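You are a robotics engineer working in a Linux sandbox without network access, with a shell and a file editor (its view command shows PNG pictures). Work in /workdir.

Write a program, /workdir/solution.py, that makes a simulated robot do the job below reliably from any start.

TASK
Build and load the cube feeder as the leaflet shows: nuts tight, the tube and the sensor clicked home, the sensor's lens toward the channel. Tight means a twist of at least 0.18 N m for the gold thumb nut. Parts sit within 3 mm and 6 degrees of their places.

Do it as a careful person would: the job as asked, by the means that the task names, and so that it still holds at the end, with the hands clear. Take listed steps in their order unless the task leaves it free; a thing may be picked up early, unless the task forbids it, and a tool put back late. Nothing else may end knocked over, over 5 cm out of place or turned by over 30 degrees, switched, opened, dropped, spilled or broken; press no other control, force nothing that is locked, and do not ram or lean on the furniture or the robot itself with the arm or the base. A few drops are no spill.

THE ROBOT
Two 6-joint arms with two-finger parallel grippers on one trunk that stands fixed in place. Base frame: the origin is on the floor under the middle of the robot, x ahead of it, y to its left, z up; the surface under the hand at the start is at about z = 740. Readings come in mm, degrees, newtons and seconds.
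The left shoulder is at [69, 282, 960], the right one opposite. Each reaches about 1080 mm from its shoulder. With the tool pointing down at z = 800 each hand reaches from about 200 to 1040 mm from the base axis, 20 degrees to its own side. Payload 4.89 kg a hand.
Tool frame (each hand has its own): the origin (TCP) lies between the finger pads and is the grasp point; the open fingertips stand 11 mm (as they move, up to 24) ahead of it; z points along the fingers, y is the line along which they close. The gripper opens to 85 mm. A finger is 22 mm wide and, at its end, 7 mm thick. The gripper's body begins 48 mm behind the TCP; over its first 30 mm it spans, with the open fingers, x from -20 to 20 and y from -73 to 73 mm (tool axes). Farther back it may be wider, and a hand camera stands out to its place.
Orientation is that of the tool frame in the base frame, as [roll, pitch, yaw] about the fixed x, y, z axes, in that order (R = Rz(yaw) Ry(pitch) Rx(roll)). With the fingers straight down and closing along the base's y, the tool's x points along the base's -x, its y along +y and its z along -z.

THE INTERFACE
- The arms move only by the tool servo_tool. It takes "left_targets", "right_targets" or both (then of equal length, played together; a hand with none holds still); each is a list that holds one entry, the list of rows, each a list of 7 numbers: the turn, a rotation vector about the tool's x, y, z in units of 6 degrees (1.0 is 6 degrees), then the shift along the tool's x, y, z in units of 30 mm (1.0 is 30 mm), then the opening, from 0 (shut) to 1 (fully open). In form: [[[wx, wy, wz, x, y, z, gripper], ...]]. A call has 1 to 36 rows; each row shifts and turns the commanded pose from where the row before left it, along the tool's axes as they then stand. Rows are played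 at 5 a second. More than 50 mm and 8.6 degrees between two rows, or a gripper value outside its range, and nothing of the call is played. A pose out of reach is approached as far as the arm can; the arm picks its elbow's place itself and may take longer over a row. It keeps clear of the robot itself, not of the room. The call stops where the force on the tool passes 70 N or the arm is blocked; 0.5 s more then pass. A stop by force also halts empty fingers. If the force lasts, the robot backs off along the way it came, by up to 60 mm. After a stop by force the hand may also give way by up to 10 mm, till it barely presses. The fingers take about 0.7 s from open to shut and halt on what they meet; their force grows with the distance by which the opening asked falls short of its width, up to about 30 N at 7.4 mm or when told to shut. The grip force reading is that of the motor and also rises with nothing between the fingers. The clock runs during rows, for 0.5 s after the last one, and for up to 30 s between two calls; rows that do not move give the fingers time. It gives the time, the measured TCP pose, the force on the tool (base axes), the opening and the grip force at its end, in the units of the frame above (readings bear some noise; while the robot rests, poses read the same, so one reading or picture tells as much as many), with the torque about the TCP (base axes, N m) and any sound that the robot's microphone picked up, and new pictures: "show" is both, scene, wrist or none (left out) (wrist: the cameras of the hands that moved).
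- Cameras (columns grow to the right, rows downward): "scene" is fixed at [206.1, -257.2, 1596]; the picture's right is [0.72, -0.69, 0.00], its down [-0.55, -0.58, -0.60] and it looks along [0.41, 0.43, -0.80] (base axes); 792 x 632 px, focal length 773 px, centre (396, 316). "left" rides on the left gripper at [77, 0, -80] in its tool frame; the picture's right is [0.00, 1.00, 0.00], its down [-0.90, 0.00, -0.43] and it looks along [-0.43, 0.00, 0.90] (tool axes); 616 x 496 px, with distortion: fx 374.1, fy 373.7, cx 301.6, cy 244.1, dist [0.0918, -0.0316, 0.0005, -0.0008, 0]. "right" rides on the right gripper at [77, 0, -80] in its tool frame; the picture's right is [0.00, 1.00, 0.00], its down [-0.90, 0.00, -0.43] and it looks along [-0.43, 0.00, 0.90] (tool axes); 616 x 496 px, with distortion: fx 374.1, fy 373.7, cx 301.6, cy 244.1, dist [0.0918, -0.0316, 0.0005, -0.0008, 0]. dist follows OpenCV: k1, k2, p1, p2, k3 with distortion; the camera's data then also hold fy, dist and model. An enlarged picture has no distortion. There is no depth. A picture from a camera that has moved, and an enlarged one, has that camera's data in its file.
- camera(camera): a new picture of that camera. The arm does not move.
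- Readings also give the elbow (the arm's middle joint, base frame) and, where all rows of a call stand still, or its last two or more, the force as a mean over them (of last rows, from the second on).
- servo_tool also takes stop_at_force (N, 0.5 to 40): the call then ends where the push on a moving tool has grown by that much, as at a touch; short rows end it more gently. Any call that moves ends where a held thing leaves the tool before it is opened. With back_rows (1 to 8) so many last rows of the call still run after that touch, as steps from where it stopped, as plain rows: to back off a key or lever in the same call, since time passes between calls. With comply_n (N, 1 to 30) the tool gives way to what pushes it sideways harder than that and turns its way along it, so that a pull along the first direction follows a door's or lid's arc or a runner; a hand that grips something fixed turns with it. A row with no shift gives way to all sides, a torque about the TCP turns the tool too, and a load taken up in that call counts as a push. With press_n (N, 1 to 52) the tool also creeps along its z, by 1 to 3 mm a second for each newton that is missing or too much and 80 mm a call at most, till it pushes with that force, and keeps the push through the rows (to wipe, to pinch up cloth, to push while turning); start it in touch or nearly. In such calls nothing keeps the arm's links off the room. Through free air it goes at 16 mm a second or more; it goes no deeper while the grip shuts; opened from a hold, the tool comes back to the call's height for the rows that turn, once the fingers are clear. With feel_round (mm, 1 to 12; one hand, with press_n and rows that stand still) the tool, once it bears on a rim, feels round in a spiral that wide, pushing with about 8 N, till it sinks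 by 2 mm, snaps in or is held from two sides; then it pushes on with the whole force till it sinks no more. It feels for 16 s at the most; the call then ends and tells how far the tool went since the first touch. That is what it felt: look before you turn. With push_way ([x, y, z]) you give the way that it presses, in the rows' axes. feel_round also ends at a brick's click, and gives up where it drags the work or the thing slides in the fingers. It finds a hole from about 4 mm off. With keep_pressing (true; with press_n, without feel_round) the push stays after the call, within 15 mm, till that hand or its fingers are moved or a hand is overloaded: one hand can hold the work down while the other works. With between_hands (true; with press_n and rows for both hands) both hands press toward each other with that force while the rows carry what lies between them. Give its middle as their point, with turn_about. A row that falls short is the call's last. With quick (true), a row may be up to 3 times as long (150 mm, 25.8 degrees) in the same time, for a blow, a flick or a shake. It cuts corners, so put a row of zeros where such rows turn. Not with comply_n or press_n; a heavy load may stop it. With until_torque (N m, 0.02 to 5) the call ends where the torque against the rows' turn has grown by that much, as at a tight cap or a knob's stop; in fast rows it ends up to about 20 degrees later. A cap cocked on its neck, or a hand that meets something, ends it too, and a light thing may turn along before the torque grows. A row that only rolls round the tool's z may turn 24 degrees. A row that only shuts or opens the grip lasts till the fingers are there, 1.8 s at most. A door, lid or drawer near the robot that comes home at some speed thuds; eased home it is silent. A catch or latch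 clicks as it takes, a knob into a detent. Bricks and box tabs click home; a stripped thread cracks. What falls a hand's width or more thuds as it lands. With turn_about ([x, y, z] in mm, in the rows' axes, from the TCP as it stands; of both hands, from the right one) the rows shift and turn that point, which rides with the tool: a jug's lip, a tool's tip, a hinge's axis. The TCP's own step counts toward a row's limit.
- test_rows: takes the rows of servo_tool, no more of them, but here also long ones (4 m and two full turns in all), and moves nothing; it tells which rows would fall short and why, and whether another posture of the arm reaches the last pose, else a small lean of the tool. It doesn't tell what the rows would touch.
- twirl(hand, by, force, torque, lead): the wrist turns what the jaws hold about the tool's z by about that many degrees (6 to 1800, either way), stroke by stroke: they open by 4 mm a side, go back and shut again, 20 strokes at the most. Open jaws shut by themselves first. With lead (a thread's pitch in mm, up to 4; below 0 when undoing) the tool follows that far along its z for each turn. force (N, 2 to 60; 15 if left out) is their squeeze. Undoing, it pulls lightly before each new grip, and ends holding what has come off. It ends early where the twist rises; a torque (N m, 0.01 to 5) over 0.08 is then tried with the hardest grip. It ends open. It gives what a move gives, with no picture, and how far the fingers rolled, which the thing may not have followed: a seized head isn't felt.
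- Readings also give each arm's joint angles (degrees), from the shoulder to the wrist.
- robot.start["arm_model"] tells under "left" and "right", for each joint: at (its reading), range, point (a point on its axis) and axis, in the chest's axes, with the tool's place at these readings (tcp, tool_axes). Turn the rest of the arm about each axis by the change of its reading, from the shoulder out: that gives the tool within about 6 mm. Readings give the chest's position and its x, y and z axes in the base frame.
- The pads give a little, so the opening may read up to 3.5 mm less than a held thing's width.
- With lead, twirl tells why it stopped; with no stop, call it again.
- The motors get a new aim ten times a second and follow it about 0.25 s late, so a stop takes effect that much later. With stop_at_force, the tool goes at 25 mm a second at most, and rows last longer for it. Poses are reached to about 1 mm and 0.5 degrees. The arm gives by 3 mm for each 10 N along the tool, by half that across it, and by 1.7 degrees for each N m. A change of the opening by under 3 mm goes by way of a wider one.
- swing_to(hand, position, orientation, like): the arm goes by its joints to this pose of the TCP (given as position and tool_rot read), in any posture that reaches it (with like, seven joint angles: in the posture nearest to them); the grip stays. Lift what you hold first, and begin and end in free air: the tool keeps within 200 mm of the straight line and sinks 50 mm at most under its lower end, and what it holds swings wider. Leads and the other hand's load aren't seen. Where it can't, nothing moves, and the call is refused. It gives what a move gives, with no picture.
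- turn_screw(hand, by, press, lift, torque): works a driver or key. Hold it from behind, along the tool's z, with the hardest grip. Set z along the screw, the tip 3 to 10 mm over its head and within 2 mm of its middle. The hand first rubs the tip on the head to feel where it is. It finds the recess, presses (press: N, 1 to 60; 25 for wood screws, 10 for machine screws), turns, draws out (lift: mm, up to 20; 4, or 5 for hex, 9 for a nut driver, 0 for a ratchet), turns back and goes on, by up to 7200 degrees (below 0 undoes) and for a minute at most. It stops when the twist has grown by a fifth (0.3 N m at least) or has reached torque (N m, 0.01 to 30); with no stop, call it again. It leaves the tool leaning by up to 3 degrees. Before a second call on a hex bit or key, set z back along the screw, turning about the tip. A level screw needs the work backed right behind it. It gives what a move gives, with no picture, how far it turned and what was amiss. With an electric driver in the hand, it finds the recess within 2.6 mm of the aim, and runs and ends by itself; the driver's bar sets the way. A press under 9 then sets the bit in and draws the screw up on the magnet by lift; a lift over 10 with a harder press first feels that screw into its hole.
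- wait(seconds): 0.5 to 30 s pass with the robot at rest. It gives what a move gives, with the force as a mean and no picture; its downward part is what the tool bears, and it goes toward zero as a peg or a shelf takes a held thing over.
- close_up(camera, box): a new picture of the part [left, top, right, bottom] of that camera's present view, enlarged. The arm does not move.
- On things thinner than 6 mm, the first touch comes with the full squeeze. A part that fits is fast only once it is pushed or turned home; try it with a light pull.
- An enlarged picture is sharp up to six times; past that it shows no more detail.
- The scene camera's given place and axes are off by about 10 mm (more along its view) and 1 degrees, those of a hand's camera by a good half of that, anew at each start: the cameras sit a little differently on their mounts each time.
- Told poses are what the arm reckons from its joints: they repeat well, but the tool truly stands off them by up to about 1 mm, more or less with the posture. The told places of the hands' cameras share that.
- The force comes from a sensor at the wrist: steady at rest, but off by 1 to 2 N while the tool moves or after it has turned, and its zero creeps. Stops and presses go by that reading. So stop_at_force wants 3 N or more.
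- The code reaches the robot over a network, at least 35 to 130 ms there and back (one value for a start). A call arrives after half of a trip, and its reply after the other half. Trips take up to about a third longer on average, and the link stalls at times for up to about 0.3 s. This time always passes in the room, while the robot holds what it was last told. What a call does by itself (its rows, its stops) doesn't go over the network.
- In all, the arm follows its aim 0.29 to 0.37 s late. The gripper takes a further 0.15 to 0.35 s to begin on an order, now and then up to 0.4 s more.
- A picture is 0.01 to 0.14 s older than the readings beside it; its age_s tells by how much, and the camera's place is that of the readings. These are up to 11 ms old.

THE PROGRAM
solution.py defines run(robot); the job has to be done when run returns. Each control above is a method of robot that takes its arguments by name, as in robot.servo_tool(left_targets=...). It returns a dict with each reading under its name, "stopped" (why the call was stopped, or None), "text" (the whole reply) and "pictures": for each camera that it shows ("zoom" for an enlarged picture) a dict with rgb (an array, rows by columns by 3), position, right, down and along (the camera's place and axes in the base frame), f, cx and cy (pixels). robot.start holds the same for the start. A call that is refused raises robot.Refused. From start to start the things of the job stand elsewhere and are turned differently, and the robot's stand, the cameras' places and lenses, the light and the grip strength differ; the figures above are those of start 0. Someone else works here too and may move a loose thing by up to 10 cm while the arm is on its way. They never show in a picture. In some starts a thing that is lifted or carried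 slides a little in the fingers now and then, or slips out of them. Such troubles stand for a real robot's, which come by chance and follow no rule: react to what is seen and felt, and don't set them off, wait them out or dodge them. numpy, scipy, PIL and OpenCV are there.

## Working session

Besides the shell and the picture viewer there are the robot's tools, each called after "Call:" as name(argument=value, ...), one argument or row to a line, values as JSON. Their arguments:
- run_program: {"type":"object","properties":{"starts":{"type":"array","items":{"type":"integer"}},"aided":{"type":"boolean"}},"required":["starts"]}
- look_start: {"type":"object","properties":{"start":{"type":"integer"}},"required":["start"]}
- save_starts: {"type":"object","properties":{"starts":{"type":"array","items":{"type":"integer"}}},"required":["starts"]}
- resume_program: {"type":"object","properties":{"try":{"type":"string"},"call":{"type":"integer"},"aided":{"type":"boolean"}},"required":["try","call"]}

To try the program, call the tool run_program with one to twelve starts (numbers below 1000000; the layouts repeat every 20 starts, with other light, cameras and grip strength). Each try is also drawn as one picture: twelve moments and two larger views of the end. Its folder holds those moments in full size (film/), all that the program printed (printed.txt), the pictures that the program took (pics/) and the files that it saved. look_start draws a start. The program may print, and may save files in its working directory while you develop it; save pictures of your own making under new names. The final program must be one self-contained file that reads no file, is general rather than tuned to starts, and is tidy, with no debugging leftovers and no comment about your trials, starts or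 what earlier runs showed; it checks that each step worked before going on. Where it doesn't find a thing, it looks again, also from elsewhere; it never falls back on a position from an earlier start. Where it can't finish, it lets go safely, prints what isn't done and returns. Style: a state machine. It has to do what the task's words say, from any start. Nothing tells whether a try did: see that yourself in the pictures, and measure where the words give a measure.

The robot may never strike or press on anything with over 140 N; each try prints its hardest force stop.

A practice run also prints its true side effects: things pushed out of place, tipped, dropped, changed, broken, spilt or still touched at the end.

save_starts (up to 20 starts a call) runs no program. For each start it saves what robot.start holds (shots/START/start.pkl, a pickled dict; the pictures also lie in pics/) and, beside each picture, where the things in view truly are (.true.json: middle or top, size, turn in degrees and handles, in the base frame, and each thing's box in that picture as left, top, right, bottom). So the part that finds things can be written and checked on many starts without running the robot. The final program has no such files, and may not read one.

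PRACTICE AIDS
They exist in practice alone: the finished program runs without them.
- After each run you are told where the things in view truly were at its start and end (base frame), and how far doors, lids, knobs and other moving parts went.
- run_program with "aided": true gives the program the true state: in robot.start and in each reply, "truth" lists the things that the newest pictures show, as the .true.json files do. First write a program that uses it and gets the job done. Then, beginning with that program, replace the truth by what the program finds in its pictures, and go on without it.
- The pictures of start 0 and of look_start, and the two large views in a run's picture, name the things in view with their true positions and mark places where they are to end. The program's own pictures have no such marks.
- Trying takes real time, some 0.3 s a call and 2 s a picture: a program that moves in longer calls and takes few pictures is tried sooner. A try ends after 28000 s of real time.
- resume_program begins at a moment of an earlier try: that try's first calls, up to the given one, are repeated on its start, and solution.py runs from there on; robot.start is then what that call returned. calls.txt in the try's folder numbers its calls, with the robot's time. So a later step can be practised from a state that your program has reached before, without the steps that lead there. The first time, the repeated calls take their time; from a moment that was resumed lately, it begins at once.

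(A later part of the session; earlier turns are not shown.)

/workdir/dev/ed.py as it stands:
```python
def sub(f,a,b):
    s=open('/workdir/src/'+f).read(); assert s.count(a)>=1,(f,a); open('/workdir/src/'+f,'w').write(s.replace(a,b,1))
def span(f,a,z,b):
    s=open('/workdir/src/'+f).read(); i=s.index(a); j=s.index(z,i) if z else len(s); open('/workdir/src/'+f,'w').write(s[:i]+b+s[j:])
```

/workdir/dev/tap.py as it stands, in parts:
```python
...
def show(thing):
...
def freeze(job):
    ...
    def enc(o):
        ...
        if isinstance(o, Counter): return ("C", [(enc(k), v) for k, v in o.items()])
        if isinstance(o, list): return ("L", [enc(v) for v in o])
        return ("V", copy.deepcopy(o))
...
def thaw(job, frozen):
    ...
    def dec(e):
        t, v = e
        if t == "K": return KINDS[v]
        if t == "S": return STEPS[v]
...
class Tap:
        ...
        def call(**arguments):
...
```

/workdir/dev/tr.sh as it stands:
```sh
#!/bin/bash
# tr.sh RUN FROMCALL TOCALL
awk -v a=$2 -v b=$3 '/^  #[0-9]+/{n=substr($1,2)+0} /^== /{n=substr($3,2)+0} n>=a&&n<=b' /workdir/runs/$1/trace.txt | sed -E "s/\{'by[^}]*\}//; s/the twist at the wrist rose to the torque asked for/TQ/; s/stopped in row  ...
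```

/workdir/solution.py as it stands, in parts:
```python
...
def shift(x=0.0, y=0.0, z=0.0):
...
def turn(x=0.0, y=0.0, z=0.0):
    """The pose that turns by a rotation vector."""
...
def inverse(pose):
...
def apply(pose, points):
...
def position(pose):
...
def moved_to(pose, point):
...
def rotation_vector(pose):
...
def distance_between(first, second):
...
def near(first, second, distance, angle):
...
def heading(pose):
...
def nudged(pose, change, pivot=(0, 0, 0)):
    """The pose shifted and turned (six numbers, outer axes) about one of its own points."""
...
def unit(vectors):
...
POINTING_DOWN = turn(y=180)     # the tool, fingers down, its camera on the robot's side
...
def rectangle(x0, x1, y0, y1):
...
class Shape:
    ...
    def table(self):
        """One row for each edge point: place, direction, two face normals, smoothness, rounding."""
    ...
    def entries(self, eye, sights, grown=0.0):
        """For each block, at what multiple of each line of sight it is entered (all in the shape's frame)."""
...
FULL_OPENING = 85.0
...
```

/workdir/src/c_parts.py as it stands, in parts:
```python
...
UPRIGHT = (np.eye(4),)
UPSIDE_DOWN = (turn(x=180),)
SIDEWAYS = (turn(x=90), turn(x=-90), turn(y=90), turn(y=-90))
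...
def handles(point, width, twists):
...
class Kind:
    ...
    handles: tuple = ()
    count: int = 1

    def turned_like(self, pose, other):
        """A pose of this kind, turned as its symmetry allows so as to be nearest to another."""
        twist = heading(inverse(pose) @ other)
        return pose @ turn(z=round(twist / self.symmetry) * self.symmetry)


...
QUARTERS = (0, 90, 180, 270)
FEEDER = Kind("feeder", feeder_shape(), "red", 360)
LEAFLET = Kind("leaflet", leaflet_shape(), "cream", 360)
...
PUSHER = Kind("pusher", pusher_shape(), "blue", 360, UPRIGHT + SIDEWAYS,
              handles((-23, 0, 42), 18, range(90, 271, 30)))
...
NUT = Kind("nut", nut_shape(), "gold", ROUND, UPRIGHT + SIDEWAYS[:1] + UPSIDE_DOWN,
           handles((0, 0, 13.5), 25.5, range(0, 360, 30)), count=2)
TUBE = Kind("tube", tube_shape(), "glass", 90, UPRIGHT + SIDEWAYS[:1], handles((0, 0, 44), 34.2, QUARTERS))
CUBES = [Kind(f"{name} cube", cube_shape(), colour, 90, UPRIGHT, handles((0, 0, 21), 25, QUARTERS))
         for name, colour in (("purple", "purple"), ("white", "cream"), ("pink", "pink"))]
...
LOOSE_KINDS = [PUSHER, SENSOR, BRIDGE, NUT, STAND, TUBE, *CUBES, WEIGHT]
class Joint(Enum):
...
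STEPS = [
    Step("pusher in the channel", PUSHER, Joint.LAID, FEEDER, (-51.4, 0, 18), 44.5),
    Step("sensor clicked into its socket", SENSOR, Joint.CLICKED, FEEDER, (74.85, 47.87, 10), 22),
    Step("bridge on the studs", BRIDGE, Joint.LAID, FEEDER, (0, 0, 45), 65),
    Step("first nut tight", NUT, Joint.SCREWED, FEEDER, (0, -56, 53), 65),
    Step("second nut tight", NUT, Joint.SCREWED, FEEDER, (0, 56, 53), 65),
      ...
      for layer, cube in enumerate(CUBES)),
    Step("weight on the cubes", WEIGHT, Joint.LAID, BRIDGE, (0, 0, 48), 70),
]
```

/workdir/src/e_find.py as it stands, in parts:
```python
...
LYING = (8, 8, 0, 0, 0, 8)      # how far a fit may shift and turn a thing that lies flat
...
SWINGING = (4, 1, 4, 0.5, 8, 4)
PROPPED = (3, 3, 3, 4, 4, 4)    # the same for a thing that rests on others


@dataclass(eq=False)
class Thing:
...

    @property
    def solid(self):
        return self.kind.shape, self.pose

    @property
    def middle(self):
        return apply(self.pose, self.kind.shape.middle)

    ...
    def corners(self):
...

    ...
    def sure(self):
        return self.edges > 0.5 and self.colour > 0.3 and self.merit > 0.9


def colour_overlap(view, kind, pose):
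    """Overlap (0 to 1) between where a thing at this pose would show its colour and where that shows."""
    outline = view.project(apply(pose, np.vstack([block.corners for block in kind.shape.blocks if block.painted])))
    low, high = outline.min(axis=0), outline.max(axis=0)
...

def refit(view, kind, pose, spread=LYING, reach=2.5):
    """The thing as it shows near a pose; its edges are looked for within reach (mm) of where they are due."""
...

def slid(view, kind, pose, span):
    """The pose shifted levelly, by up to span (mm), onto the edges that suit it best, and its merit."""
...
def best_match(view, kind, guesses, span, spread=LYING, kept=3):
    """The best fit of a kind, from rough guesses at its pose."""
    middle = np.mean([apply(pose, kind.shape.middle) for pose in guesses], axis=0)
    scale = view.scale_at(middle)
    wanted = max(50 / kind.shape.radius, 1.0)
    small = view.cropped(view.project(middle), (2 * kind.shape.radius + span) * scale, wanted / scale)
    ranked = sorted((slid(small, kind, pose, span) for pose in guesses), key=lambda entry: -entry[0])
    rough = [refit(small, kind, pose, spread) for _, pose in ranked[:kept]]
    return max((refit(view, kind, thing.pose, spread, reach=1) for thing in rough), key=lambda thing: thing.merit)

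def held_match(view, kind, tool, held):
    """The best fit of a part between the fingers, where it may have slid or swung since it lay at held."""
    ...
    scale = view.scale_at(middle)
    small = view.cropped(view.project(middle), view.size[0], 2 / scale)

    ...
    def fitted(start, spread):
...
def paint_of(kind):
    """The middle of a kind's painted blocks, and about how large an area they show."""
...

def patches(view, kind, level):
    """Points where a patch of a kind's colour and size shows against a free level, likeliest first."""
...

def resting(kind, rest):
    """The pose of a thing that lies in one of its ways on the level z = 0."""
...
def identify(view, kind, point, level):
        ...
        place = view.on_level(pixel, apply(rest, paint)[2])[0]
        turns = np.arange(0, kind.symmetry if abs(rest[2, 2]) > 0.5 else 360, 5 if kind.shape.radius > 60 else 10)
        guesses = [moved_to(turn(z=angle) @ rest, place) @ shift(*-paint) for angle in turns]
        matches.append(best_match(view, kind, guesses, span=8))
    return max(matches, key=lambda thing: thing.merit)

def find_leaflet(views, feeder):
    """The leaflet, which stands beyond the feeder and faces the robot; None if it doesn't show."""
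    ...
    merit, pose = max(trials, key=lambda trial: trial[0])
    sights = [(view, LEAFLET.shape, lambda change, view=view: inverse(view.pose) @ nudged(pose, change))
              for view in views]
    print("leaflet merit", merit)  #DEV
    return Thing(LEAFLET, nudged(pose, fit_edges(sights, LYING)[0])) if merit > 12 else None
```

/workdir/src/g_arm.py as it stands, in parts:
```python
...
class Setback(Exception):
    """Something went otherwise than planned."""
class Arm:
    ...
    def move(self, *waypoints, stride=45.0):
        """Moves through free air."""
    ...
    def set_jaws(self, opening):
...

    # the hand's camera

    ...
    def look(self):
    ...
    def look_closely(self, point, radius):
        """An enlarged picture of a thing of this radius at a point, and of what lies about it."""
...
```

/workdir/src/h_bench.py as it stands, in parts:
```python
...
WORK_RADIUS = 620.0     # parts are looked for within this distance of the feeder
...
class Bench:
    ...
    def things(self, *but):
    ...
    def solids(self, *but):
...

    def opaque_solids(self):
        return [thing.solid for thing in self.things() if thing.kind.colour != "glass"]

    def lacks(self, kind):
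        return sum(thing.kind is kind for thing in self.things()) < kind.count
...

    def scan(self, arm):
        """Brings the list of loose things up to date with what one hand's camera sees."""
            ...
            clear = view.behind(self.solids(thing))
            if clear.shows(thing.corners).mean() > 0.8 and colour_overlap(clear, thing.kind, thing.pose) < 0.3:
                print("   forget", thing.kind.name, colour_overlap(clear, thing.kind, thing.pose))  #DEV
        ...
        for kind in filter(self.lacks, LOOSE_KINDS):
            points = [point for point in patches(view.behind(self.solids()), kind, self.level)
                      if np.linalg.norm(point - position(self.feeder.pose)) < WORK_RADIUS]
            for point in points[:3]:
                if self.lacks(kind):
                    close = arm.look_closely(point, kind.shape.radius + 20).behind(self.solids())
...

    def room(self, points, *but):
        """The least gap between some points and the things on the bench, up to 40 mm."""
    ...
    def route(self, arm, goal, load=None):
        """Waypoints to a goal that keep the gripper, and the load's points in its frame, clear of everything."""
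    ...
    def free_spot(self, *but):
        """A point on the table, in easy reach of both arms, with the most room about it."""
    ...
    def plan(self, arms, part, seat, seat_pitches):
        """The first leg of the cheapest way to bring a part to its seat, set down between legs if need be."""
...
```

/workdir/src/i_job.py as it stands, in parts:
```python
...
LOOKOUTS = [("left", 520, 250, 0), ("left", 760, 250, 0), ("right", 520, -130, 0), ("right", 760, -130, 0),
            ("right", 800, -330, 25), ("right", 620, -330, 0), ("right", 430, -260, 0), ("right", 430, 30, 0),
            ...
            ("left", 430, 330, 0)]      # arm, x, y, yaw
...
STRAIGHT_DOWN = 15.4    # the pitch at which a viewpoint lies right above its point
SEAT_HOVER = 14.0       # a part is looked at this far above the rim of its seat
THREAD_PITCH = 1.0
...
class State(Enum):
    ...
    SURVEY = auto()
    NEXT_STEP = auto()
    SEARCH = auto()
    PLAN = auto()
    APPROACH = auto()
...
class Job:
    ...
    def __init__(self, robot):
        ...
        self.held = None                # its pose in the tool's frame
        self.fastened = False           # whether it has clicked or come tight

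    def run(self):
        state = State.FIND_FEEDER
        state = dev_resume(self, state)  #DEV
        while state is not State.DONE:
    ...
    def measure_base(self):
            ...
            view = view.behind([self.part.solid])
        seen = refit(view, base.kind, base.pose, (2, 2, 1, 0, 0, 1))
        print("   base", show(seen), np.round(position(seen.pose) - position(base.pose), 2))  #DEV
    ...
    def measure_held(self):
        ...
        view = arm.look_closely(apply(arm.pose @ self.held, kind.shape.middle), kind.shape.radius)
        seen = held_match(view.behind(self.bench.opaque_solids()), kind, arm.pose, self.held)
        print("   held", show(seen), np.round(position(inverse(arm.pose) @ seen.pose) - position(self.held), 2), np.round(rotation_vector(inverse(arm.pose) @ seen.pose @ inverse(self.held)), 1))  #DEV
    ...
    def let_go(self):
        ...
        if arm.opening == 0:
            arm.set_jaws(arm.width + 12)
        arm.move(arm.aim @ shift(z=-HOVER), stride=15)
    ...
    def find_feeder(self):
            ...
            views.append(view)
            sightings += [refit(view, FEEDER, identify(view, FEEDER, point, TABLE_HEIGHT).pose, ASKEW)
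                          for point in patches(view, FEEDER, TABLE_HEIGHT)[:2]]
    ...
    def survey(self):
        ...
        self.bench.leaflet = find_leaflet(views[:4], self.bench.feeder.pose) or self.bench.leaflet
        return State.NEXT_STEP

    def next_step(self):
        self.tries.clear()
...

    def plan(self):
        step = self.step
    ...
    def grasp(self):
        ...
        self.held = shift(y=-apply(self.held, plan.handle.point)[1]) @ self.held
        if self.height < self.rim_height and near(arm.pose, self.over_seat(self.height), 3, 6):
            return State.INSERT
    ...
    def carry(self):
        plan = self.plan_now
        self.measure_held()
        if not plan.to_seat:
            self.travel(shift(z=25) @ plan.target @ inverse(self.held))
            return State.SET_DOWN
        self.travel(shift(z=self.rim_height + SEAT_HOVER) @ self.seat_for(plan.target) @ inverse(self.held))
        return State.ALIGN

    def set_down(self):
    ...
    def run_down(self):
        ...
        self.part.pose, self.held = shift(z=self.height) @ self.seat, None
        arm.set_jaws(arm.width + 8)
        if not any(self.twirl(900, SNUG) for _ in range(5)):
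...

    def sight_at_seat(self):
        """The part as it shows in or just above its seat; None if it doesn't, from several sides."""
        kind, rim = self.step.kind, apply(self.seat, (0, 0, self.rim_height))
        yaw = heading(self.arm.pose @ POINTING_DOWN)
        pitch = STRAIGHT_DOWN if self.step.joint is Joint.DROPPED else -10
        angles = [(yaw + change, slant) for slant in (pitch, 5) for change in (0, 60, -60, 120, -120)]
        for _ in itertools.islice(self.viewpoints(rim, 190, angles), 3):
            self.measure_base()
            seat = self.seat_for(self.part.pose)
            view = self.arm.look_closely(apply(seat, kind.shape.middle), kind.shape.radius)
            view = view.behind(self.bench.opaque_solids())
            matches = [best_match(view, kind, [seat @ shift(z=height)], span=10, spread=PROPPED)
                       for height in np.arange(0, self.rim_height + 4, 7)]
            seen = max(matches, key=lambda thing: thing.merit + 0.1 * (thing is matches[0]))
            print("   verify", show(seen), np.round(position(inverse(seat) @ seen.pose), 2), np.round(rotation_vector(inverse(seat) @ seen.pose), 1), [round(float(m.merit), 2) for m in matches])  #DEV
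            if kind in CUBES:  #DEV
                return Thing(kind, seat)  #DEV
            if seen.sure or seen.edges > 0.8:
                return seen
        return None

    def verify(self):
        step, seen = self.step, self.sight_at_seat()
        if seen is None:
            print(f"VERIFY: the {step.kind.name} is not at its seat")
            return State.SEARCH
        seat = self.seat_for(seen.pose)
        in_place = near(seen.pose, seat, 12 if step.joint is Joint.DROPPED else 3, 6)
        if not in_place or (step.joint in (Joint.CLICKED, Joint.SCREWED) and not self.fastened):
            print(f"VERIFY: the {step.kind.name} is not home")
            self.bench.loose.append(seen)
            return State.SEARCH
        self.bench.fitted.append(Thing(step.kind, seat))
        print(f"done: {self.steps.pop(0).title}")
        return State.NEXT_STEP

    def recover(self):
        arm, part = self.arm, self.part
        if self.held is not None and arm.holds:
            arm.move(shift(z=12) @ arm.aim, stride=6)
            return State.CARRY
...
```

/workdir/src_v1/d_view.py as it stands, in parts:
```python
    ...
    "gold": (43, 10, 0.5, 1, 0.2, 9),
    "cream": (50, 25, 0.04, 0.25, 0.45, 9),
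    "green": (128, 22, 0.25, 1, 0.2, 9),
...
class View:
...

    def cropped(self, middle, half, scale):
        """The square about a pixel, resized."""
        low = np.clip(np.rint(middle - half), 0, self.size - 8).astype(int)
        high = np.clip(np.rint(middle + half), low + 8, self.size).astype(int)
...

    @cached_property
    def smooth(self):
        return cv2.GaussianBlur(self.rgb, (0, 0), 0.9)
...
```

View /workdir/pics/a.png

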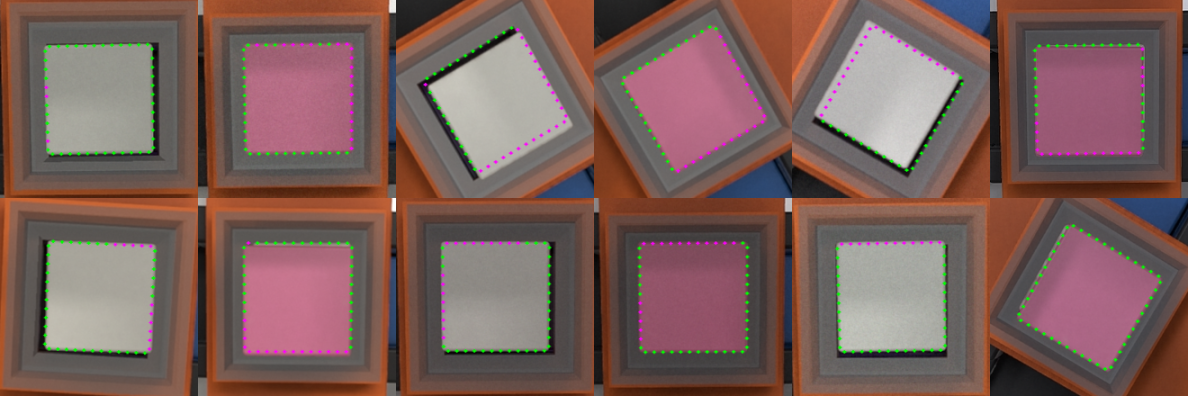

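```bash
cd /workdir; for k in pusher sensor bridge nut tube weight; do grep -h "verify $k" runs/01[12]*/trace.txt | sed -E 's/verify //; s/\[[^]]*\] yaw [^ ]* lean [^ ]*//; s/ +/ /g' | cut -c1-75 | head -14; done | paste - - | column -t -s$'\t'; grep -h "height" runs/012*/trace.txt | awk '{printf "%s ", $2} END{print ""}'
```

```text
-0.51 -0.33 -0.51 6.17 -0.26 0.39 -0.27 5.93 5.76 0.49 86.29 60.58 35.65 0.22 -0.92 0.31 -0.22 5.82 5.58 -0.23 86.26 61.36 36.49 -0.01 0.23 0.08 -0.17 5.58 5.7 0.16 85.55 61.55 36.59 -0.26 0.35 -0.19 -0.09 6.25 -0.22 -0.39 5.8 -0.49 -0.44 0.8 85.93 62.38 36.05 15.17 -1.12 -0.47 -0.23 -0.6 5.93 -0.72 0.02 -0.06 -0.34 6.22 6.0 0.43 85.93 60.74 36.25 0.22 -0.55 -0.34 -0.46 5.77 5.73 1.88 86.92 58.16 36.41 1.45 bash: column: command not found
```

```bash
cd /workdir; for k in pusher sensor bridge nut tube weight; do echo $k; grep -h "verify $k" runs/012*/trace.txt | sed -E 's/.* lean [^ ]* //; s/ +/ /g; s/\[ /[/g; s/ \]/]/g' | cut -d']' -f1,2 | head -9 | paste - - -; done; bash dev/tr.sh 012_start6 383 393
```

```text
pusher
e0.89 c0.97 [-0.72 0.79 -0.82] [-0.1 0.6 0.2	e0.90 c1.00 [-0.27 -0.12 -0.37] [0.5 0. -0.1	e0.91 c0.99 [1.01 0.54 -0.51] [-0.1 -0.6 -0.2
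e0.73 c0.99 [-1.37 0.01 -1.77] [-0.2 0.9 0.2	e0.89 c0.98 [0.04 0.71 -0.04] [-0.5 -0.3 0.1	e0.88 c0.98 [0.47 0.6 -1.08] [-0.1 0.7 1.1
e0.93 c0.99 [0.01 0.4 -1.11] [-0.2 0.5 0.	e0.91 c0.99 [0.26 -0.45 -0.22] [0.6 0. 0.	
sensor
e0.87 c0.90 [-0.01 0.6 -0.56] [0.4 0.1 -0.1	e0.90 c0.85 [-0.08 0.62 -1.1] [-0.1 0.1 -0.1	e0.92 c0.94 [-0.01 -0.17 -0.45] [0. -0.5 0.1
e0.90 c0.94 [-0.07 -0.06 -0.9] [-0.8 0.1 -0.1	e0.88 c0.95 [0.15 -0.08 -0.41] [0. -0.6 0.1	e0.88 c0.94 [0.35 -0.07 -0.37] [0.2 -0.6 -0.4
e0.88 c0.94 [-0.41 0.04 -0.13] [0.2 1.1 0.5	e0.92 c0.90 [-0.09 0.92 -0.95] [0.6 0.1 0.1	
bridge
e0.75 c0.99 [-0.22 -0.34 -0.9] [0. -0. -0.1	e0.78 c0.99 [0.5 -0.08 -0.83] [-0. -0. -0.2	e0.77 c0.99 [0.13 -0.52 -0.93] [-0. -0.1 -0.1
e0.94 c0.98 [-0.62 0.33 -0.74] [0. 0.1 0.2	e0.81 c0.99 [-0.58 0.05 -0.75] [-0. -0.1 -0.2	e0.79 c0.99 [-0.53 0.14 -0.75] [0.1 -0.1 0.
e0.94 c0.99 [-0.18 0.38 -0.36] [0.1 -0.1 0.2	e0.90 c0.97 [0.1 0.01 -0.77] [0. -0.3 -0.	
nut
e0.95 c0.81 [-0.18 -0.25 -0.45] [-0.7 0.9 -0.7	e0.98 c0.85 [0.32 -0.05 -0.18] [0.1 -0.2 -0.4	e0.98 c0.81 [-0.13 -0.04 -0.76] [-0.1 0.3 0.
e0.98 c0.82 [-0.19 0.12 -0.59] [-0.2 0.7 0.5	e0.97 c0.79 [0.04 -0.35 -0.36] [-0.9 0.7 -1.	e0.94 c0.80 [-0.14 0.11 -0.29] [-0.7 0.7 0.2
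e0.97 c0.79 [0.2 0.07 -0.55] [0.1 -0.7 -0.1	e0.96 c0.84 [-0.03 -0.14 -0.32] [-0. 0.1 -0.3	e0.92 c0.80 [-0.41 -0.21 -0.38] [-0.5 0.4 -0.4
tube
e0.97 c0.05 [0.06 0. -0.25] [-0. 0.2 0.4	e0.97 c0.05 [-0.07 0.04 0.06] [-0. -0. 0.1	e0.97 c0.06 [-0.3 -0.05 0.55] [-0. 0.1 -0.1
e0.99 c0.03 [-0.26 -0.05 0.64] [-0.1 -0. 0.1	e0.79 c0.02 [0.05 -0.02 0.18] [-0. -0. -0.2	e0.99 c0.36 [-0.08 -0.51 0.72] [-0. -0. -0.4
e0.93 c0.02 [-0.17 -0.01 0.59] [0. -0.1 -0.9		
weight
e0.86 c0.92 [0.11 -0.23 -1.41] [0.2 0.1 -0.3	e0.92 c0.94 [0.35 -0.37 -1.36] [0.3 0.2 -0.3	e0.90 c0.95 [0.29 -0.37 -1.4] [0.4 0.1 0.1
e0.84 c0.92 [0.08 0.01 -1.15] [-0. -0.1 -0.	e0.89 c0.92 [0.24 -1.18 -1.96] [0.2 0. 0.2	e0.91 c0.93 [0.65 0.54 -1.58] [-0.1 -0.1 -0.4
#385 l n3  t2749 p[641.6 64.4 913.8] r[-179.9 3.7 136.8] f[-0.1 -0.4 -0.8] tz0.01 w15.6 g26 
== INSERT @385 weight
#386 l n19  t2751 p[641.9 64.2 903.8] r[-179.9 3.7 136.8] f[-0.1 -0.4 -1.5] tz0.00 w15.6 g26 stop 10 force on the tool chan
height 15.17 [ 0.26 -0.02 15.17]
held weight [645.2  60.5 870.1] yaw 1.3 lean 0.3 e0.71 c0.87 [ 0.2  -0.12 -0.25] [-0.   0.  -0.5]
#388 l n6 {'press_n': 12 'feel_round': 3} t2762 p[643.5 59.4 883.6] r[179.1 3.6 136.5] f[-0.1 0.9 0.8] tz-0.01 w15.6 g26 the left tool went since the first touch: [1.1 -4
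held weight [644.8  58.2 853.5] yaw 0.7 lean 0.8 e0.76 c0.86 [ 2.89 -0.01 -3.86] [0.  0.  0.4]
height -1.12 [ 2.13 -0.43 -1.12]
== RELEASE @389 weight
#390 l n1  t2763 p[643.7 59.5 882.7] r[179.2 3.7 136.5] f[0.1 -0.1 -0.5] tz-0.01 w28.1 g0 
#391 l n6  t2765 p[641.0 61.2 938.6] r[179.2 3.7 136.5] f[-0.2 -0.4 -0.6] tz-0.01 w28.1 g0 
== VERIFY @391 weight
#392 l n5  t2767 p[653.2 53.4 962.7] r[180.0 9.8 136.6] f[-0.1 -0.2 -0.4] tz0.00 w85.3 g0 
base bridge [645.3  60.2 795.2] yaw -89.0 lean 0.0 e0.79 c0.90 [-0.04 -0.46 -0.16]
verify weight [645.4  60.2 853.3] yaw 0.9 lean 0.1 e0.84 c0.92 [ 0.08  0.01 -1.15] [-0.  -0.1 -0. ] [1.3 1.11 0.97 0.93]
done: weight on the cubes
```

```bash
cd /workdir/dev; cp -r ../src ../src_v2; python - <<'E'
from ed import *
# ---- parts
sub('c_parts.py','(-51.4, 0, 18), 44.5)','(-50.2, 0, 18), 44.5)')
sub('c_parts.py','(0, 0, 48), 70)','(0, 0, 47.3), 70)')
sub('d_view.py','"cream": (50, 25,','"cream": (47, 28,')
# ---- view
span('d_view.py','    def cropped(self','        low = np.clip','''    def about(self, point, radius, resolution):
        """The part of the picture about a point, at so many pixels per mm."""
        middle, half, scale = self.project(point), radius * self.scale_at(point), resolution / self.scale_at(point)
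''')
sub('d_view.py','''    @cached_property
    def edge_maps''','''    def changed_since(self, earlier, level):
        """Which pixels differ from those of an earlier picture from about the same place."""
        marks = self.size * rectangle(0.2, 0.8, 0.2, 0.7)
        warp = cv2.getPerspectiveTransform(np.float32(earlier.project(self.on_level(marks, level))), np.float32(marks))
        old = cv2.warpPerspective(earlier.smooth, warp, self.size, borderMode=cv2.BORDER_REPLICATE)
        old *= np.median((self.smooth + 1) / (old + 1), axis=(0, 1))
        excess = np.maximum(self.smooth - cv2.dilate(old, None), cv2.erode(old, None) - self.smooth)
        return np.any(excess > 5 + 0.04 * old, axis=2)

    @cached_property
    def edge_maps''')
# ---- finding
span('e_find.py','def refit(view','def slid(view','''def refit(views, kind, pose, spread=LYING, reach=2.5):
    """The thing as it shows near a pose; its edges are looked for within reach (mm) of where they are due."""
    pivot = kind.shape.middle
    widest = np.clip(reach * views[0].scale_at(apply(pose, pivot)), 3, 30)
    sights = [(view, kind.shape, lambda change, back=inverse(view.pose): back @ nudged(pose, change, pivot))
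              for view in views]
    numbers, edges = fit_edges(sights, spread, np.geomspace(widest, 2, 5))
    found = nudged(pose, numbers, pivot)
    return Thing(kind, found, np.mean(edges), np.mean([colour_overlap(view, kind, found) for view in views]))


''')
span('e_find.py','    scale = view.scale_at(middle)\n    wanted','    ranked = sorted((slid(small','''    small = view.about(middle, 2 * kind.shape.radius + span, max(50 / kind.shape.radius, 1.0))
''')
sub('e_find.py','refit(small, kind','refit([small], kind')
sub('e_find.py','refit(view, kind, thing.pose','refit([view], kind, thing.pose')
sub('e_find.py','view.cropped(view.project(middle), view.size[0], 2 / scale)','view.about(middle, 150, 2)')
span('e_find.py','def patches(view','def resting','''def blobs(mask):
    """The pixels of each patch of a mask."""
    mask = mask.astype(np.uint8)
    for way in (cv2.MORPH_CLOSE, cv2.MORPH_OPEN):
        mask = cv2.morphologyEx(mask, way, None)
    _, labels, stats, _ = cv2.connectedComponentsWithStats(mask)
    return [np.argwhere(labels.T == label) for label in np.flatnonzero(stats[:, cv2.CC_STAT_AREA] > 20) if label]


def patches(view, kind, level):
    """Points where a patch of a kind's colour and size shows against a free level, likeliest first."""
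    middle, area = paint_of(kind)
    found = []
    for pixels in blobs(view.coloured(kind.colour)):
        pixel = pixels.mean(axis=0)
        point = view.on_level(pixel, level + middle[2])[0]
        size = len(pixels) / view.scale_at(point) ** 2 / area
        whole = view.inside(pixel, kind.shape.radius * view.scale_at(point))
        if 0.12 < size < 3.5 and whole and view.shows(view.on_level(pixel, level + 2))[0]:
            found.append((abs(np.log(size)), point))
    return [point for _, point in sorted(found, key=lambda entry: entry[0])]


def turnings(kind, rest, step):
    """A way of lying, turned about the vertical in every way that makes a difference."""
    return [turn(z=angle) @ rest for angle in range(0, kind.symmetry if abs(rest[2, 2]) > 0.5 else 360, step)]


''')
span('e_find.py','        turns = np.arange(0, kind.symmetry','        matches.append(best_match','''        guesses = [moved_to(way, place) @ shift(*-paint)
                   for way in turnings(kind, rest, 5 if kind.shape.radius > 60 else 10)]
''')
sub('e_find.py','def find_leaflet(','''def locate(views, kind, point):
    """The best fit of a kind that lies anyhow near a point: matched in the first view, ranged by the others."""
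    shape = kind.shape
    coarse, fine = ([view.about(point, 2 * shape.radius + 25, max(pixels / shape.radius, pixels / 50)) for view in views]
                    for pixels in (30, 60))

    def plainness(pose):
        return views[0].shows(apply(pose, (shape.corners + shape.middle) / 2)).mean()

    def support(pose):
        return sum(view.best_slide(shape, inverse(view.pose) @ pose, 2)[1] for view in coarse[1:]) * plainness(pose)

    def ranged(pose):
        pose = refit(fine[:1], kind, pose, TUMBLED, reach=shape.radius / 8).pose
        sight = unit(apply(pose, shape.middle) - position(views[0].pose))
        return refit(fine, kind, max((shift(*sight * way) @ pose for way in range(-36, 37, 3)), key=support), TUMBLED)

    tilts = [turn(x, y) for x, y in itertools.product(range(-36, 37, 12), repeat=2) if np.hypot(x, y) < 45]
    guesses = [slid(coarse[0], kind, moved_to(tilt @ way, point) @ shift(*-shape.middle), shape.radius / 2 + 8)
               for rest in kind.rests for way in turnings(kind, rest, 12) for tilt in tilts]
    guesses.sort(key=lambda guess: -guess[0] * plainness(guess[1]))
    rough = sorted((ranged(pose) for _, pose in guesses[:40]), key=lambda thing: -thing.merit * plainness(thing.pose))
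    return max((refit(views, kind, thing.pose, TUMBLED, reach=1) for thing in rough[:4]), key=lambda thing: thing.merit)


def foot_line(view, seat):
    """How far toward the outlet of its seat the first cube stands, by its foot on the floor; None if it doesn't show."""
    offsets = np.arange(-6, 12, 0.2)
    floor = apply(seat, [[(12.5 + x, y, 0) for y in range(-8, 9)] for x in offsets])
    _, green, blue = (view.sample(view.smooth, view.project(floor)).mean(axis=1) / view.tint).T
    fall = (blue - green)[:-6] - (blue - green)[6:]
    return offsets[3 + fall.argmax()] if fall.max() > 0.04 else None


def find_leaflet(''')
span('e_find.py','    sights = [(view, LEAFLET.shape','    print("leaflet merit"','')
sub('e_find.py','Thing(LEAFLET, nudged(pose, fit_edges(sights, LYING)[0])) if','refit(views, LEAFLET, pose, reach=6) if')
sub('e_find.py','rests on others\n','rests on others\nTUMBLED = (5, 5, 5, 10, 10, 10)\n')
sub('e_find.py','return self.edges > 0.5 and self.colour > 0.3 and self.merit > 0.9','return self.edges > 0.5 and self.colour > 0.3 and self.merit > 0.9\n\n    @property\n    def likely(self):\n        """Enough where the thing is expected: a clear or pale one needn\'t stand out by its colour there."""\n        return self.sure or self.edges > 0.7')
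# ---- bench
sub('h_bench.py','thing.kind, thing.pose) < 0.3:','thing.kind, thing.pose) < 0.5 * thing.colour - 0.1:')
sub('h_bench.py','    def room(self','''    def clues(self, view, kind, mask):
        """Points where the patches of a mask would put a thing of this kind, lying on whatever is there."""
        eye, found = position(view.pose), []
        for pixels in blobs(mask):
            rays = view.rays(pixels[::len(pixels) // 100 + 1])
            hits = [shape.entries(apply(inverse(pose), eye), rays @ pose[:3, :3]) for shape, pose in self.solids()]
            reach = np.vstack([*hits, (self.level - eye[2]) / np.minimum(rays[:, 2], -0.1)]).min(axis=0)
            point = eye + unit(rays.mean(axis=0)) * (np.percentile(reach, 15) - 12)
            if 0.12 < len(pixels) / view.scale_at(point) ** 2 / paint_of(kind)[1] < 8:
                found.append(point)
        return found

    def room(self''')
# ---- arm
sub('g_arm.py','''    # the hand's camera''','''    def loosen(self):
        """Opens the fingers gently, so that what they hold gets no push."""
        openings = np.clip(self.width + np.array([-6, -2.5, 1, 4.5, 10]), 0, FULL_OPENING).tolist()
        self.opening = openings[-1]
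        self.call("servo_tool", **{f"{self.name}_targets": [[[0] * 6 + [width / FULL_OPENING] for width in openings]]})

    # the hand's camera''')
# ---- job
sub('i_job.py','refit(view, base.kind','refit([view], base.kind')
sub('i_job.py','refit(view, FEEDER','refit([view], FEEDER')
sub('i_job.py','arm.set_jaws(arm.width + 12)','arm.loosen()')
sub('i_job.py','arm.set_jaws(arm.width + 8)','arm.loosen()')
sub('i_job.py','    NEXT_STEP = auto()\n    SEARCH = auto()\n','    REVIEW = auto()\n    CHOOSE = auto()\n    SEARCH_NEARBY = auto()\n    SEARCH_CLOSELY = auto()\n    SEARCH_WIDELY = auto()\n')
span('i_job.py','    def next_step(self):','    def plan(self):','''    def review(self):
        """Between steps: pictures the feeder as it now is, and sees that the pusher, which lies loose, has stayed."""
        bench = self.bench
        self.tries.clear()
        self.part, self.fastened = None, False
        next(self.viewpoints(bench.feeder.middle, 300, [(yaw, pitch) for pitch in (10, -5) for yaw in (0, 40, -40)]), None)
        self.overview = self.arm, self.arm.pose, self.arm.look()
        for pusher in (thing for thing in bench.fitted if thing.kind is PUSHER):
            view = self.arm.look_closely(bench.feeder.middle, 95)
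            feeder = refit([view.behind(bench.solids(bench.feeder))], FEEDER, bench.feeder.pose, STANDING)
            place = feeder.pose @ shift(*STEPS[0].seat)
            seen = best_match(view.behind(bench.solids(pusher)), PUSHER, [place], span=40)
            print("   review", show(seen), np.round(position(inverse(place) @ seen.pose), 2))  #DEV
            if seen.likely and abs((inverse(place) @ seen.pose)[0, 3]) > 1.3 and self.resettings < 4:
                self.resettings += 1
                bench.fitted.remove(pusher)
                bench.loose.append(seen)
                self.steps.insert(0, STEPS[0])
        return State.CHOOSE if self.steps else State.FINISH

    def choose(self):
        if not self.at_hand:
            return State.SEARCH_WIDELY if self.part is None else State.SEARCH_NEARBY
        self.part = min(self.at_hand, key=lambda thing: distance_between(thing.pose, self.seat))
        return State.PLAN

    def search_nearby(self):
        """Looks over the table about where the part was last."""
        for _ in self.viewpoints((*self.part.middle[:2], self.bench.level), 340, [(0, 0), (70, 5), (-70, 5)]):
            view = self.bench.scan(self.arm)
            if self.at_hand:
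                return State.CHOOSE
            self.clues += self.bench.clues(view, self.step.kind, view.coloured(self.step.kind.colour))
        arm, pose, earlier = self.overview
        self.use(arm)
        arm.opening = FULL_OPENING
        self.travel(pose)
        view = arm.look()
        changes = self.bench.clues(view, self.step.kind, view.changed_since(earlier, self.bench.level + 25))
        self.clues = [point for points in (changes, self.clues)
                      for point in sorted(points, key=lambda point: np.linalg.norm(point - self.part.middle))]
        return State.SEARCH_CLOSELY

    def search_closely(self):
        """Follows up the clues, from several sides, for a part that lies on or against other things."""
        bench, kind = self.bench, self.step.kind
        for _ in range(4):
            if not self.clues:
                break
            point = self.clues[0]
            self.clues = [other for other in self.clues if np.linalg.norm((other - point)[:2]) > kind.shape.radius]
            views = [self.arm.look_closely(point, kind.shape.radius + 25).behind(bench.opaque_solids(point))
                     for _ in itertools.islice(self.viewpoints(point, 220, ALL_SIDES), 3)]
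            print("   clue", np.round(point, 1), len(views))  #DEV
            for first in range(len(views) - 1):
                seen = locate(views[first:] + views[:first], kind, point)
                print("   located", show(seen), bench.room(seen.corners), seen.corners[:, 2].min())  #DEV
                if seen.likely and bench.room(seen.corners) > -2.5 and seen.corners[:, 2].min() > bench.level - 3:
                    seen.pose = kind.right_way_up(seen.pose)
                    bench.loose.append(seen)
                    return State.CHOOSE
        return State.SEARCH_WIDELY

    def search_widely(self):
        self.tries["sweeps"] += 1
        if self.tries["sweeps"] > 2:
            print(f"the {self.step.kind.name} doesn't show anywhere")
            return State.GIVE_UP
        for lookout in sorted(LOOKOUTS, key=lambda lookout: lookout[0] != self.arm.name):
            self.go_to_lookout(*lookout)
            view = self.bench.scan(self.arm)
            if self.at_hand:
                return State.CHOOSE
            self.clues += self.bench.free_patches(view, self.step.kind)
        return State.SEARCH_CLOSELY

''')
s=open('/workdir/src/i_job.py').read()
import re
s=re.sub(r'State\.SEARCH\b','State.CHOOSE',s).replace('State.NEXT_STEP','State.REVIEW')
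open('/workdir/src/i_job.py','w').write(s)
sub('i_job.py','        if not self.at_hand:\n','        self.clues = []\n        if not self.at_hand:\n')
sub('i_job.py','''    @property
    def base(self):''','''    @property
    def at_hand(self):
        return [thing for thing in self.bench.loose if thing.kind is self.step.kind]

    @property
    def base(self):''')
sub('i_job.py','has clicked or come tight\n','''has clicked or come tight
        self.overview = None            # an arm, its pose, and its view of the feeder before this step
        self.clues = []                 # points where a lost part may lie
        self.resettings = 0             # how often the pusher was set right again
''')
sub('i_job.py','SEAT_HOVER = ','ALL_SIDES = [(0, STRAIGHT_DOWN), (75, -15), (-75, -15), (0, -20), (40, -5), (-40, -5), (0, -35)]\nSEAT_HOVER = ')
sub('i_job.py','base.pose, (2, 2, 1, 0, 0, 1))','base.pose, STANDING)')
sub('e_find.py','ASKEW = ','STANDING = (2, 2, 1, 0, 0, 1)   # the same for a thing that is fixed\nASKEW = ')
span('h_bench.py','            points = [point for point in patches','                if self.lacks(kind):','            for point in self.free_patches(view, kind)[:3]:\n')
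sub('h_bench.py','    def scan(self','''    def free_patches(self, view, kind):
        return [point for point in patches(view.behind(self.solids()), kind, self.level)
                if np.linalg.norm(point - position(self.feeder.pose)) < WORK_RADIUS]

    def scan(self''')
span('h_bench.py','    def opaque_solids','    def lacks','''    def opaque_solids(self, point):
        """What may hide a thing at a point from a close view."""
        return [thing.solid for thing in self.things()
                if thing.kind is not TUBE and np.linalg.norm(thing.middle - point) < thing.kind.shape.radius + 100]

''')
sub('i_job.py','held_match(view.behind(self.bench.opaque_solids()), kind','held_match(view.behind(self.bench.opaque_solids(position(arm.pose))), kind')
sub('c_parts.py','    count: int = 1\n','''    count: int = 1
    alike: tuple = UPRIGHT      # the ways up in which it is the same

    def right_way_up(self, pose):
        """Of the poses that look like this one, the most upright."""
        return min((pose @ shift(*self.shape.middle) @ way @ shift(*-self.shape.middle) for way in self.alike), key=lean)
''')
sub('c_parts.py','handles((0, 0, 44), 34.2, QUARTERS))','handles((0, 0, 44), 34.2, QUARTERS),\n            alike=UPRIGHT + UPSIDE_DOWN)')
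sub('c_parts.py','handles((0, 0, 21), 25, QUARTERS))','handles((0, 0, 21), 25, QUARTERS),\n              alike=UPRIGHT + SIDEWAYS + UPSIDE_DOWN)')
span('i_job.py','    def sight_at_seat(self):','    def recover(self):','''    def sight_at_seat(self):
        """The part as it shows in or just above its seat; None if it doesn't, from several sides."""
        kind, point = self.step.kind, apply(self.seat, (0, 0, self.rim_height))
        yaw = heading(self.arm.pose @ POINTING_DOWN)
        pitch = STRAIGHT_DOWN if kind in CUBES else -10
        angles = [(yaw + change, slant) for slant in (pitch, 10) for change in (0, 60, -60, 120, -120)]
        if kind is CUBES[0]:
            yaw = heading(self.bench.feeder.pose) + 180
            angles = [(yaw + change, slant) for change in (0, -15, 15, -25) for slant in (-40, -30)]
        for _ in itertools.islice(self.viewpoints(point, 190, angles), 3):
            self.measure_base()
            seat = self.seat_for(self.part.pose)
            middle = apply(seat, kind.shape.middle)
            view = self.arm.look_closely(middle, kind.shape.radius)
            if kind is CUBES[0]:
                seat = self.seat_for(self.bench.feeder.pose)
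                print("   verify foot", foot_line(view, seat))  #DEV
                if (offset := foot_line(view, seat)) is not None:
                    return Thing(kind, seat @ shift(offset))
            elif kind in CUBES:
                print("   verify face", colour_overlap(view, kind, seat))  #DEV
                if colour_overlap(view, kind, seat) > 0.7:
                    return Thing(kind, seat)
            else:
                view = view.behind(self.bench.opaque_solids(middle))
                matches = [best_match(view, kind, [seat @ shift(z=height)], span=10, spread=PROPPED)
                           for height in np.arange(0, self.rim_height + 4, 7)]
                seen = max(matches, key=lambda thing: thing.merit + 0.1 * (thing is matches[0]))
                print("   verify", show(seen), np.round(position(inverse(seat) @ seen.pose), 2), np.round(rotation_vector(inverse(seat) @ seen.pose), 1), [round(float(m.merit), 2) for m in matches])  #DEV
                if seen.likely:
                    return seen
        return None

    def verify(self):
        step, seen = self.step, self.sight_at_seat()
        if seen is None:
            print(f"VERIFY: the {step.kind.name} is not at its seat")
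            return State.CHOOSE
        seat = self.seat_for(seen.pose)
        if step.joint is Joint.DROPPED:
            if not near(seen.pose, seat, 3, 6):
                print(f"not right: the {step.kind.name} fell {distance_between(seen.pose, seat):.1f} mm beside its place")
        elif not near(seen.pose, seat, 3, 6) or not (self.fastened or step.joint is Joint.LAID):
            print(f"VERIFY: the {step.kind.name} is not home")
            self.bench.loose.append(seen)
            return State.CHOOSE
        self.bench.fitted.append(Thing(step.kind, seat))
        print(f"done: {self.steps.pop(0).title}")
        return State.REVIEW

''')
sub('i_job.py','''        if self.height < self.rim_height and near(arm.pose, self.over_seat(self.height), 3, 6):''','''        along = (inverse(self.seat) @ part.pose)[0, 3] if part.kind is PUSHER else 0
        if self.height < self.rim_height and near(part.pose, self.seat_for(part.pose) @ shift(along, 0, self.height), 3, 6):''')
sub('i_job.py','''        self.measure_held()
        self.measure_base()
        self.arm.move(self.over_seat(self.rim''','''        self.measure_held()
        if not near(inverse(self.held), self.plan_now.grip, 9, 12):
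            print(f"ALIGN: the {self.part.kind.name} has shifted in the fingers")
            self.plan_now.to_seat, self.plan_now.target = False, moved_to(self.plan_now.target, self.bench.free_spot())
            return State.CARRY
        self.measure_base()
        self.arm.move(self.over_seat(self.rim''')
E
sed -i 's/        if isinstance(o, list): return/        if isinstance(o, View): return ("W", (o.rgb.astype(np.uint8), o.focal, o.centre, o.lens, o.pose, o.tint)) if not hasattr(o, "packed") else ("W", o.packed)\n        if isinstance(o, tuple) and len(o) == 3 and isinstance(o[2], View):\n            o[2].packed = enc(o[2])[1]\n            return ("L", [enc(v) for v in o])\n        if isinstance(o, list): return/; s/        if t == "K": return KINDS\[v\]/        if t == "K": return KINDS[v]\n        if t == "W": return View(v[0].astype(np.float32), *v[1:])/' tap.py
cat > x_slip.py <<'E'

class Job2(Job):
    """drops parts on purpose; skips the twirling"""
    def travel(self, goal):
        arm = self.arm
        if not hasattr(Job2, 'rng') and self.bench and self.part: Job2.rng = np.random.default_rng(SEED + int(self.bench.feeder.pose[0, 3] * 100))
        if self.held is None or self.tries["drops"] >= DROPS or not self.plan_now.to_seat or self.step.kind.name not in ONLY:
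            return Job.travel(self, goal)
        self.tries["drops"] += 1
        path = arm.path(self.bench.route(arm, goal, apply(self.held, self.part.kind.shape.table[::3, :3])), 35)
        far = Job2.rng.uniform(0, FAR)
        k = next(i for i, p in enumerate(path) if np.linalg.norm((p - goal)[:2, 3]) <= far)
        k = max(k - 2, 0)
        steps = [inverse(a) @ b for a, b in itertools.pairwise(path[:k + 4])] + [np.eye(4)] * 2
        rows = [[*rotation_vector(s) / 6, *position(s) / 30, (arm.width + 6) / 85 * (i >= k)] for i, s in enumerate(steps)]
        for i in range(0, len(rows), 36):
            arm.call("servo_tool", **{f"{arm.name}_targets": [np.array(rows[i:i + 36]).tolist()]})
        arm.set_jaws(0)
        self.tries["setbacks"] -= 1
        raise Setback("dropped " + self.step.kind.name)

    def twirl(self, by, torque):
        return Job.twirl(self, by, torque)

    def survey(self):
        self.steps = [s for s in self.steps if s.kind is not NUT or NUTS]
        return Job.survey(self)


SEED, DROPS, FAR, NUTS = 1, 1, 90, False
ONLY = [k.name for k in LOOSE_KINDS]
_run = lambda robot: Job2(robot).run()
E
cd /workdir && python dev/build.py && cat dev/x_slip.py >> solution.py && python -m pyflakes solution.py 2>/dev/null | head
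```

```text
1918 lines
```

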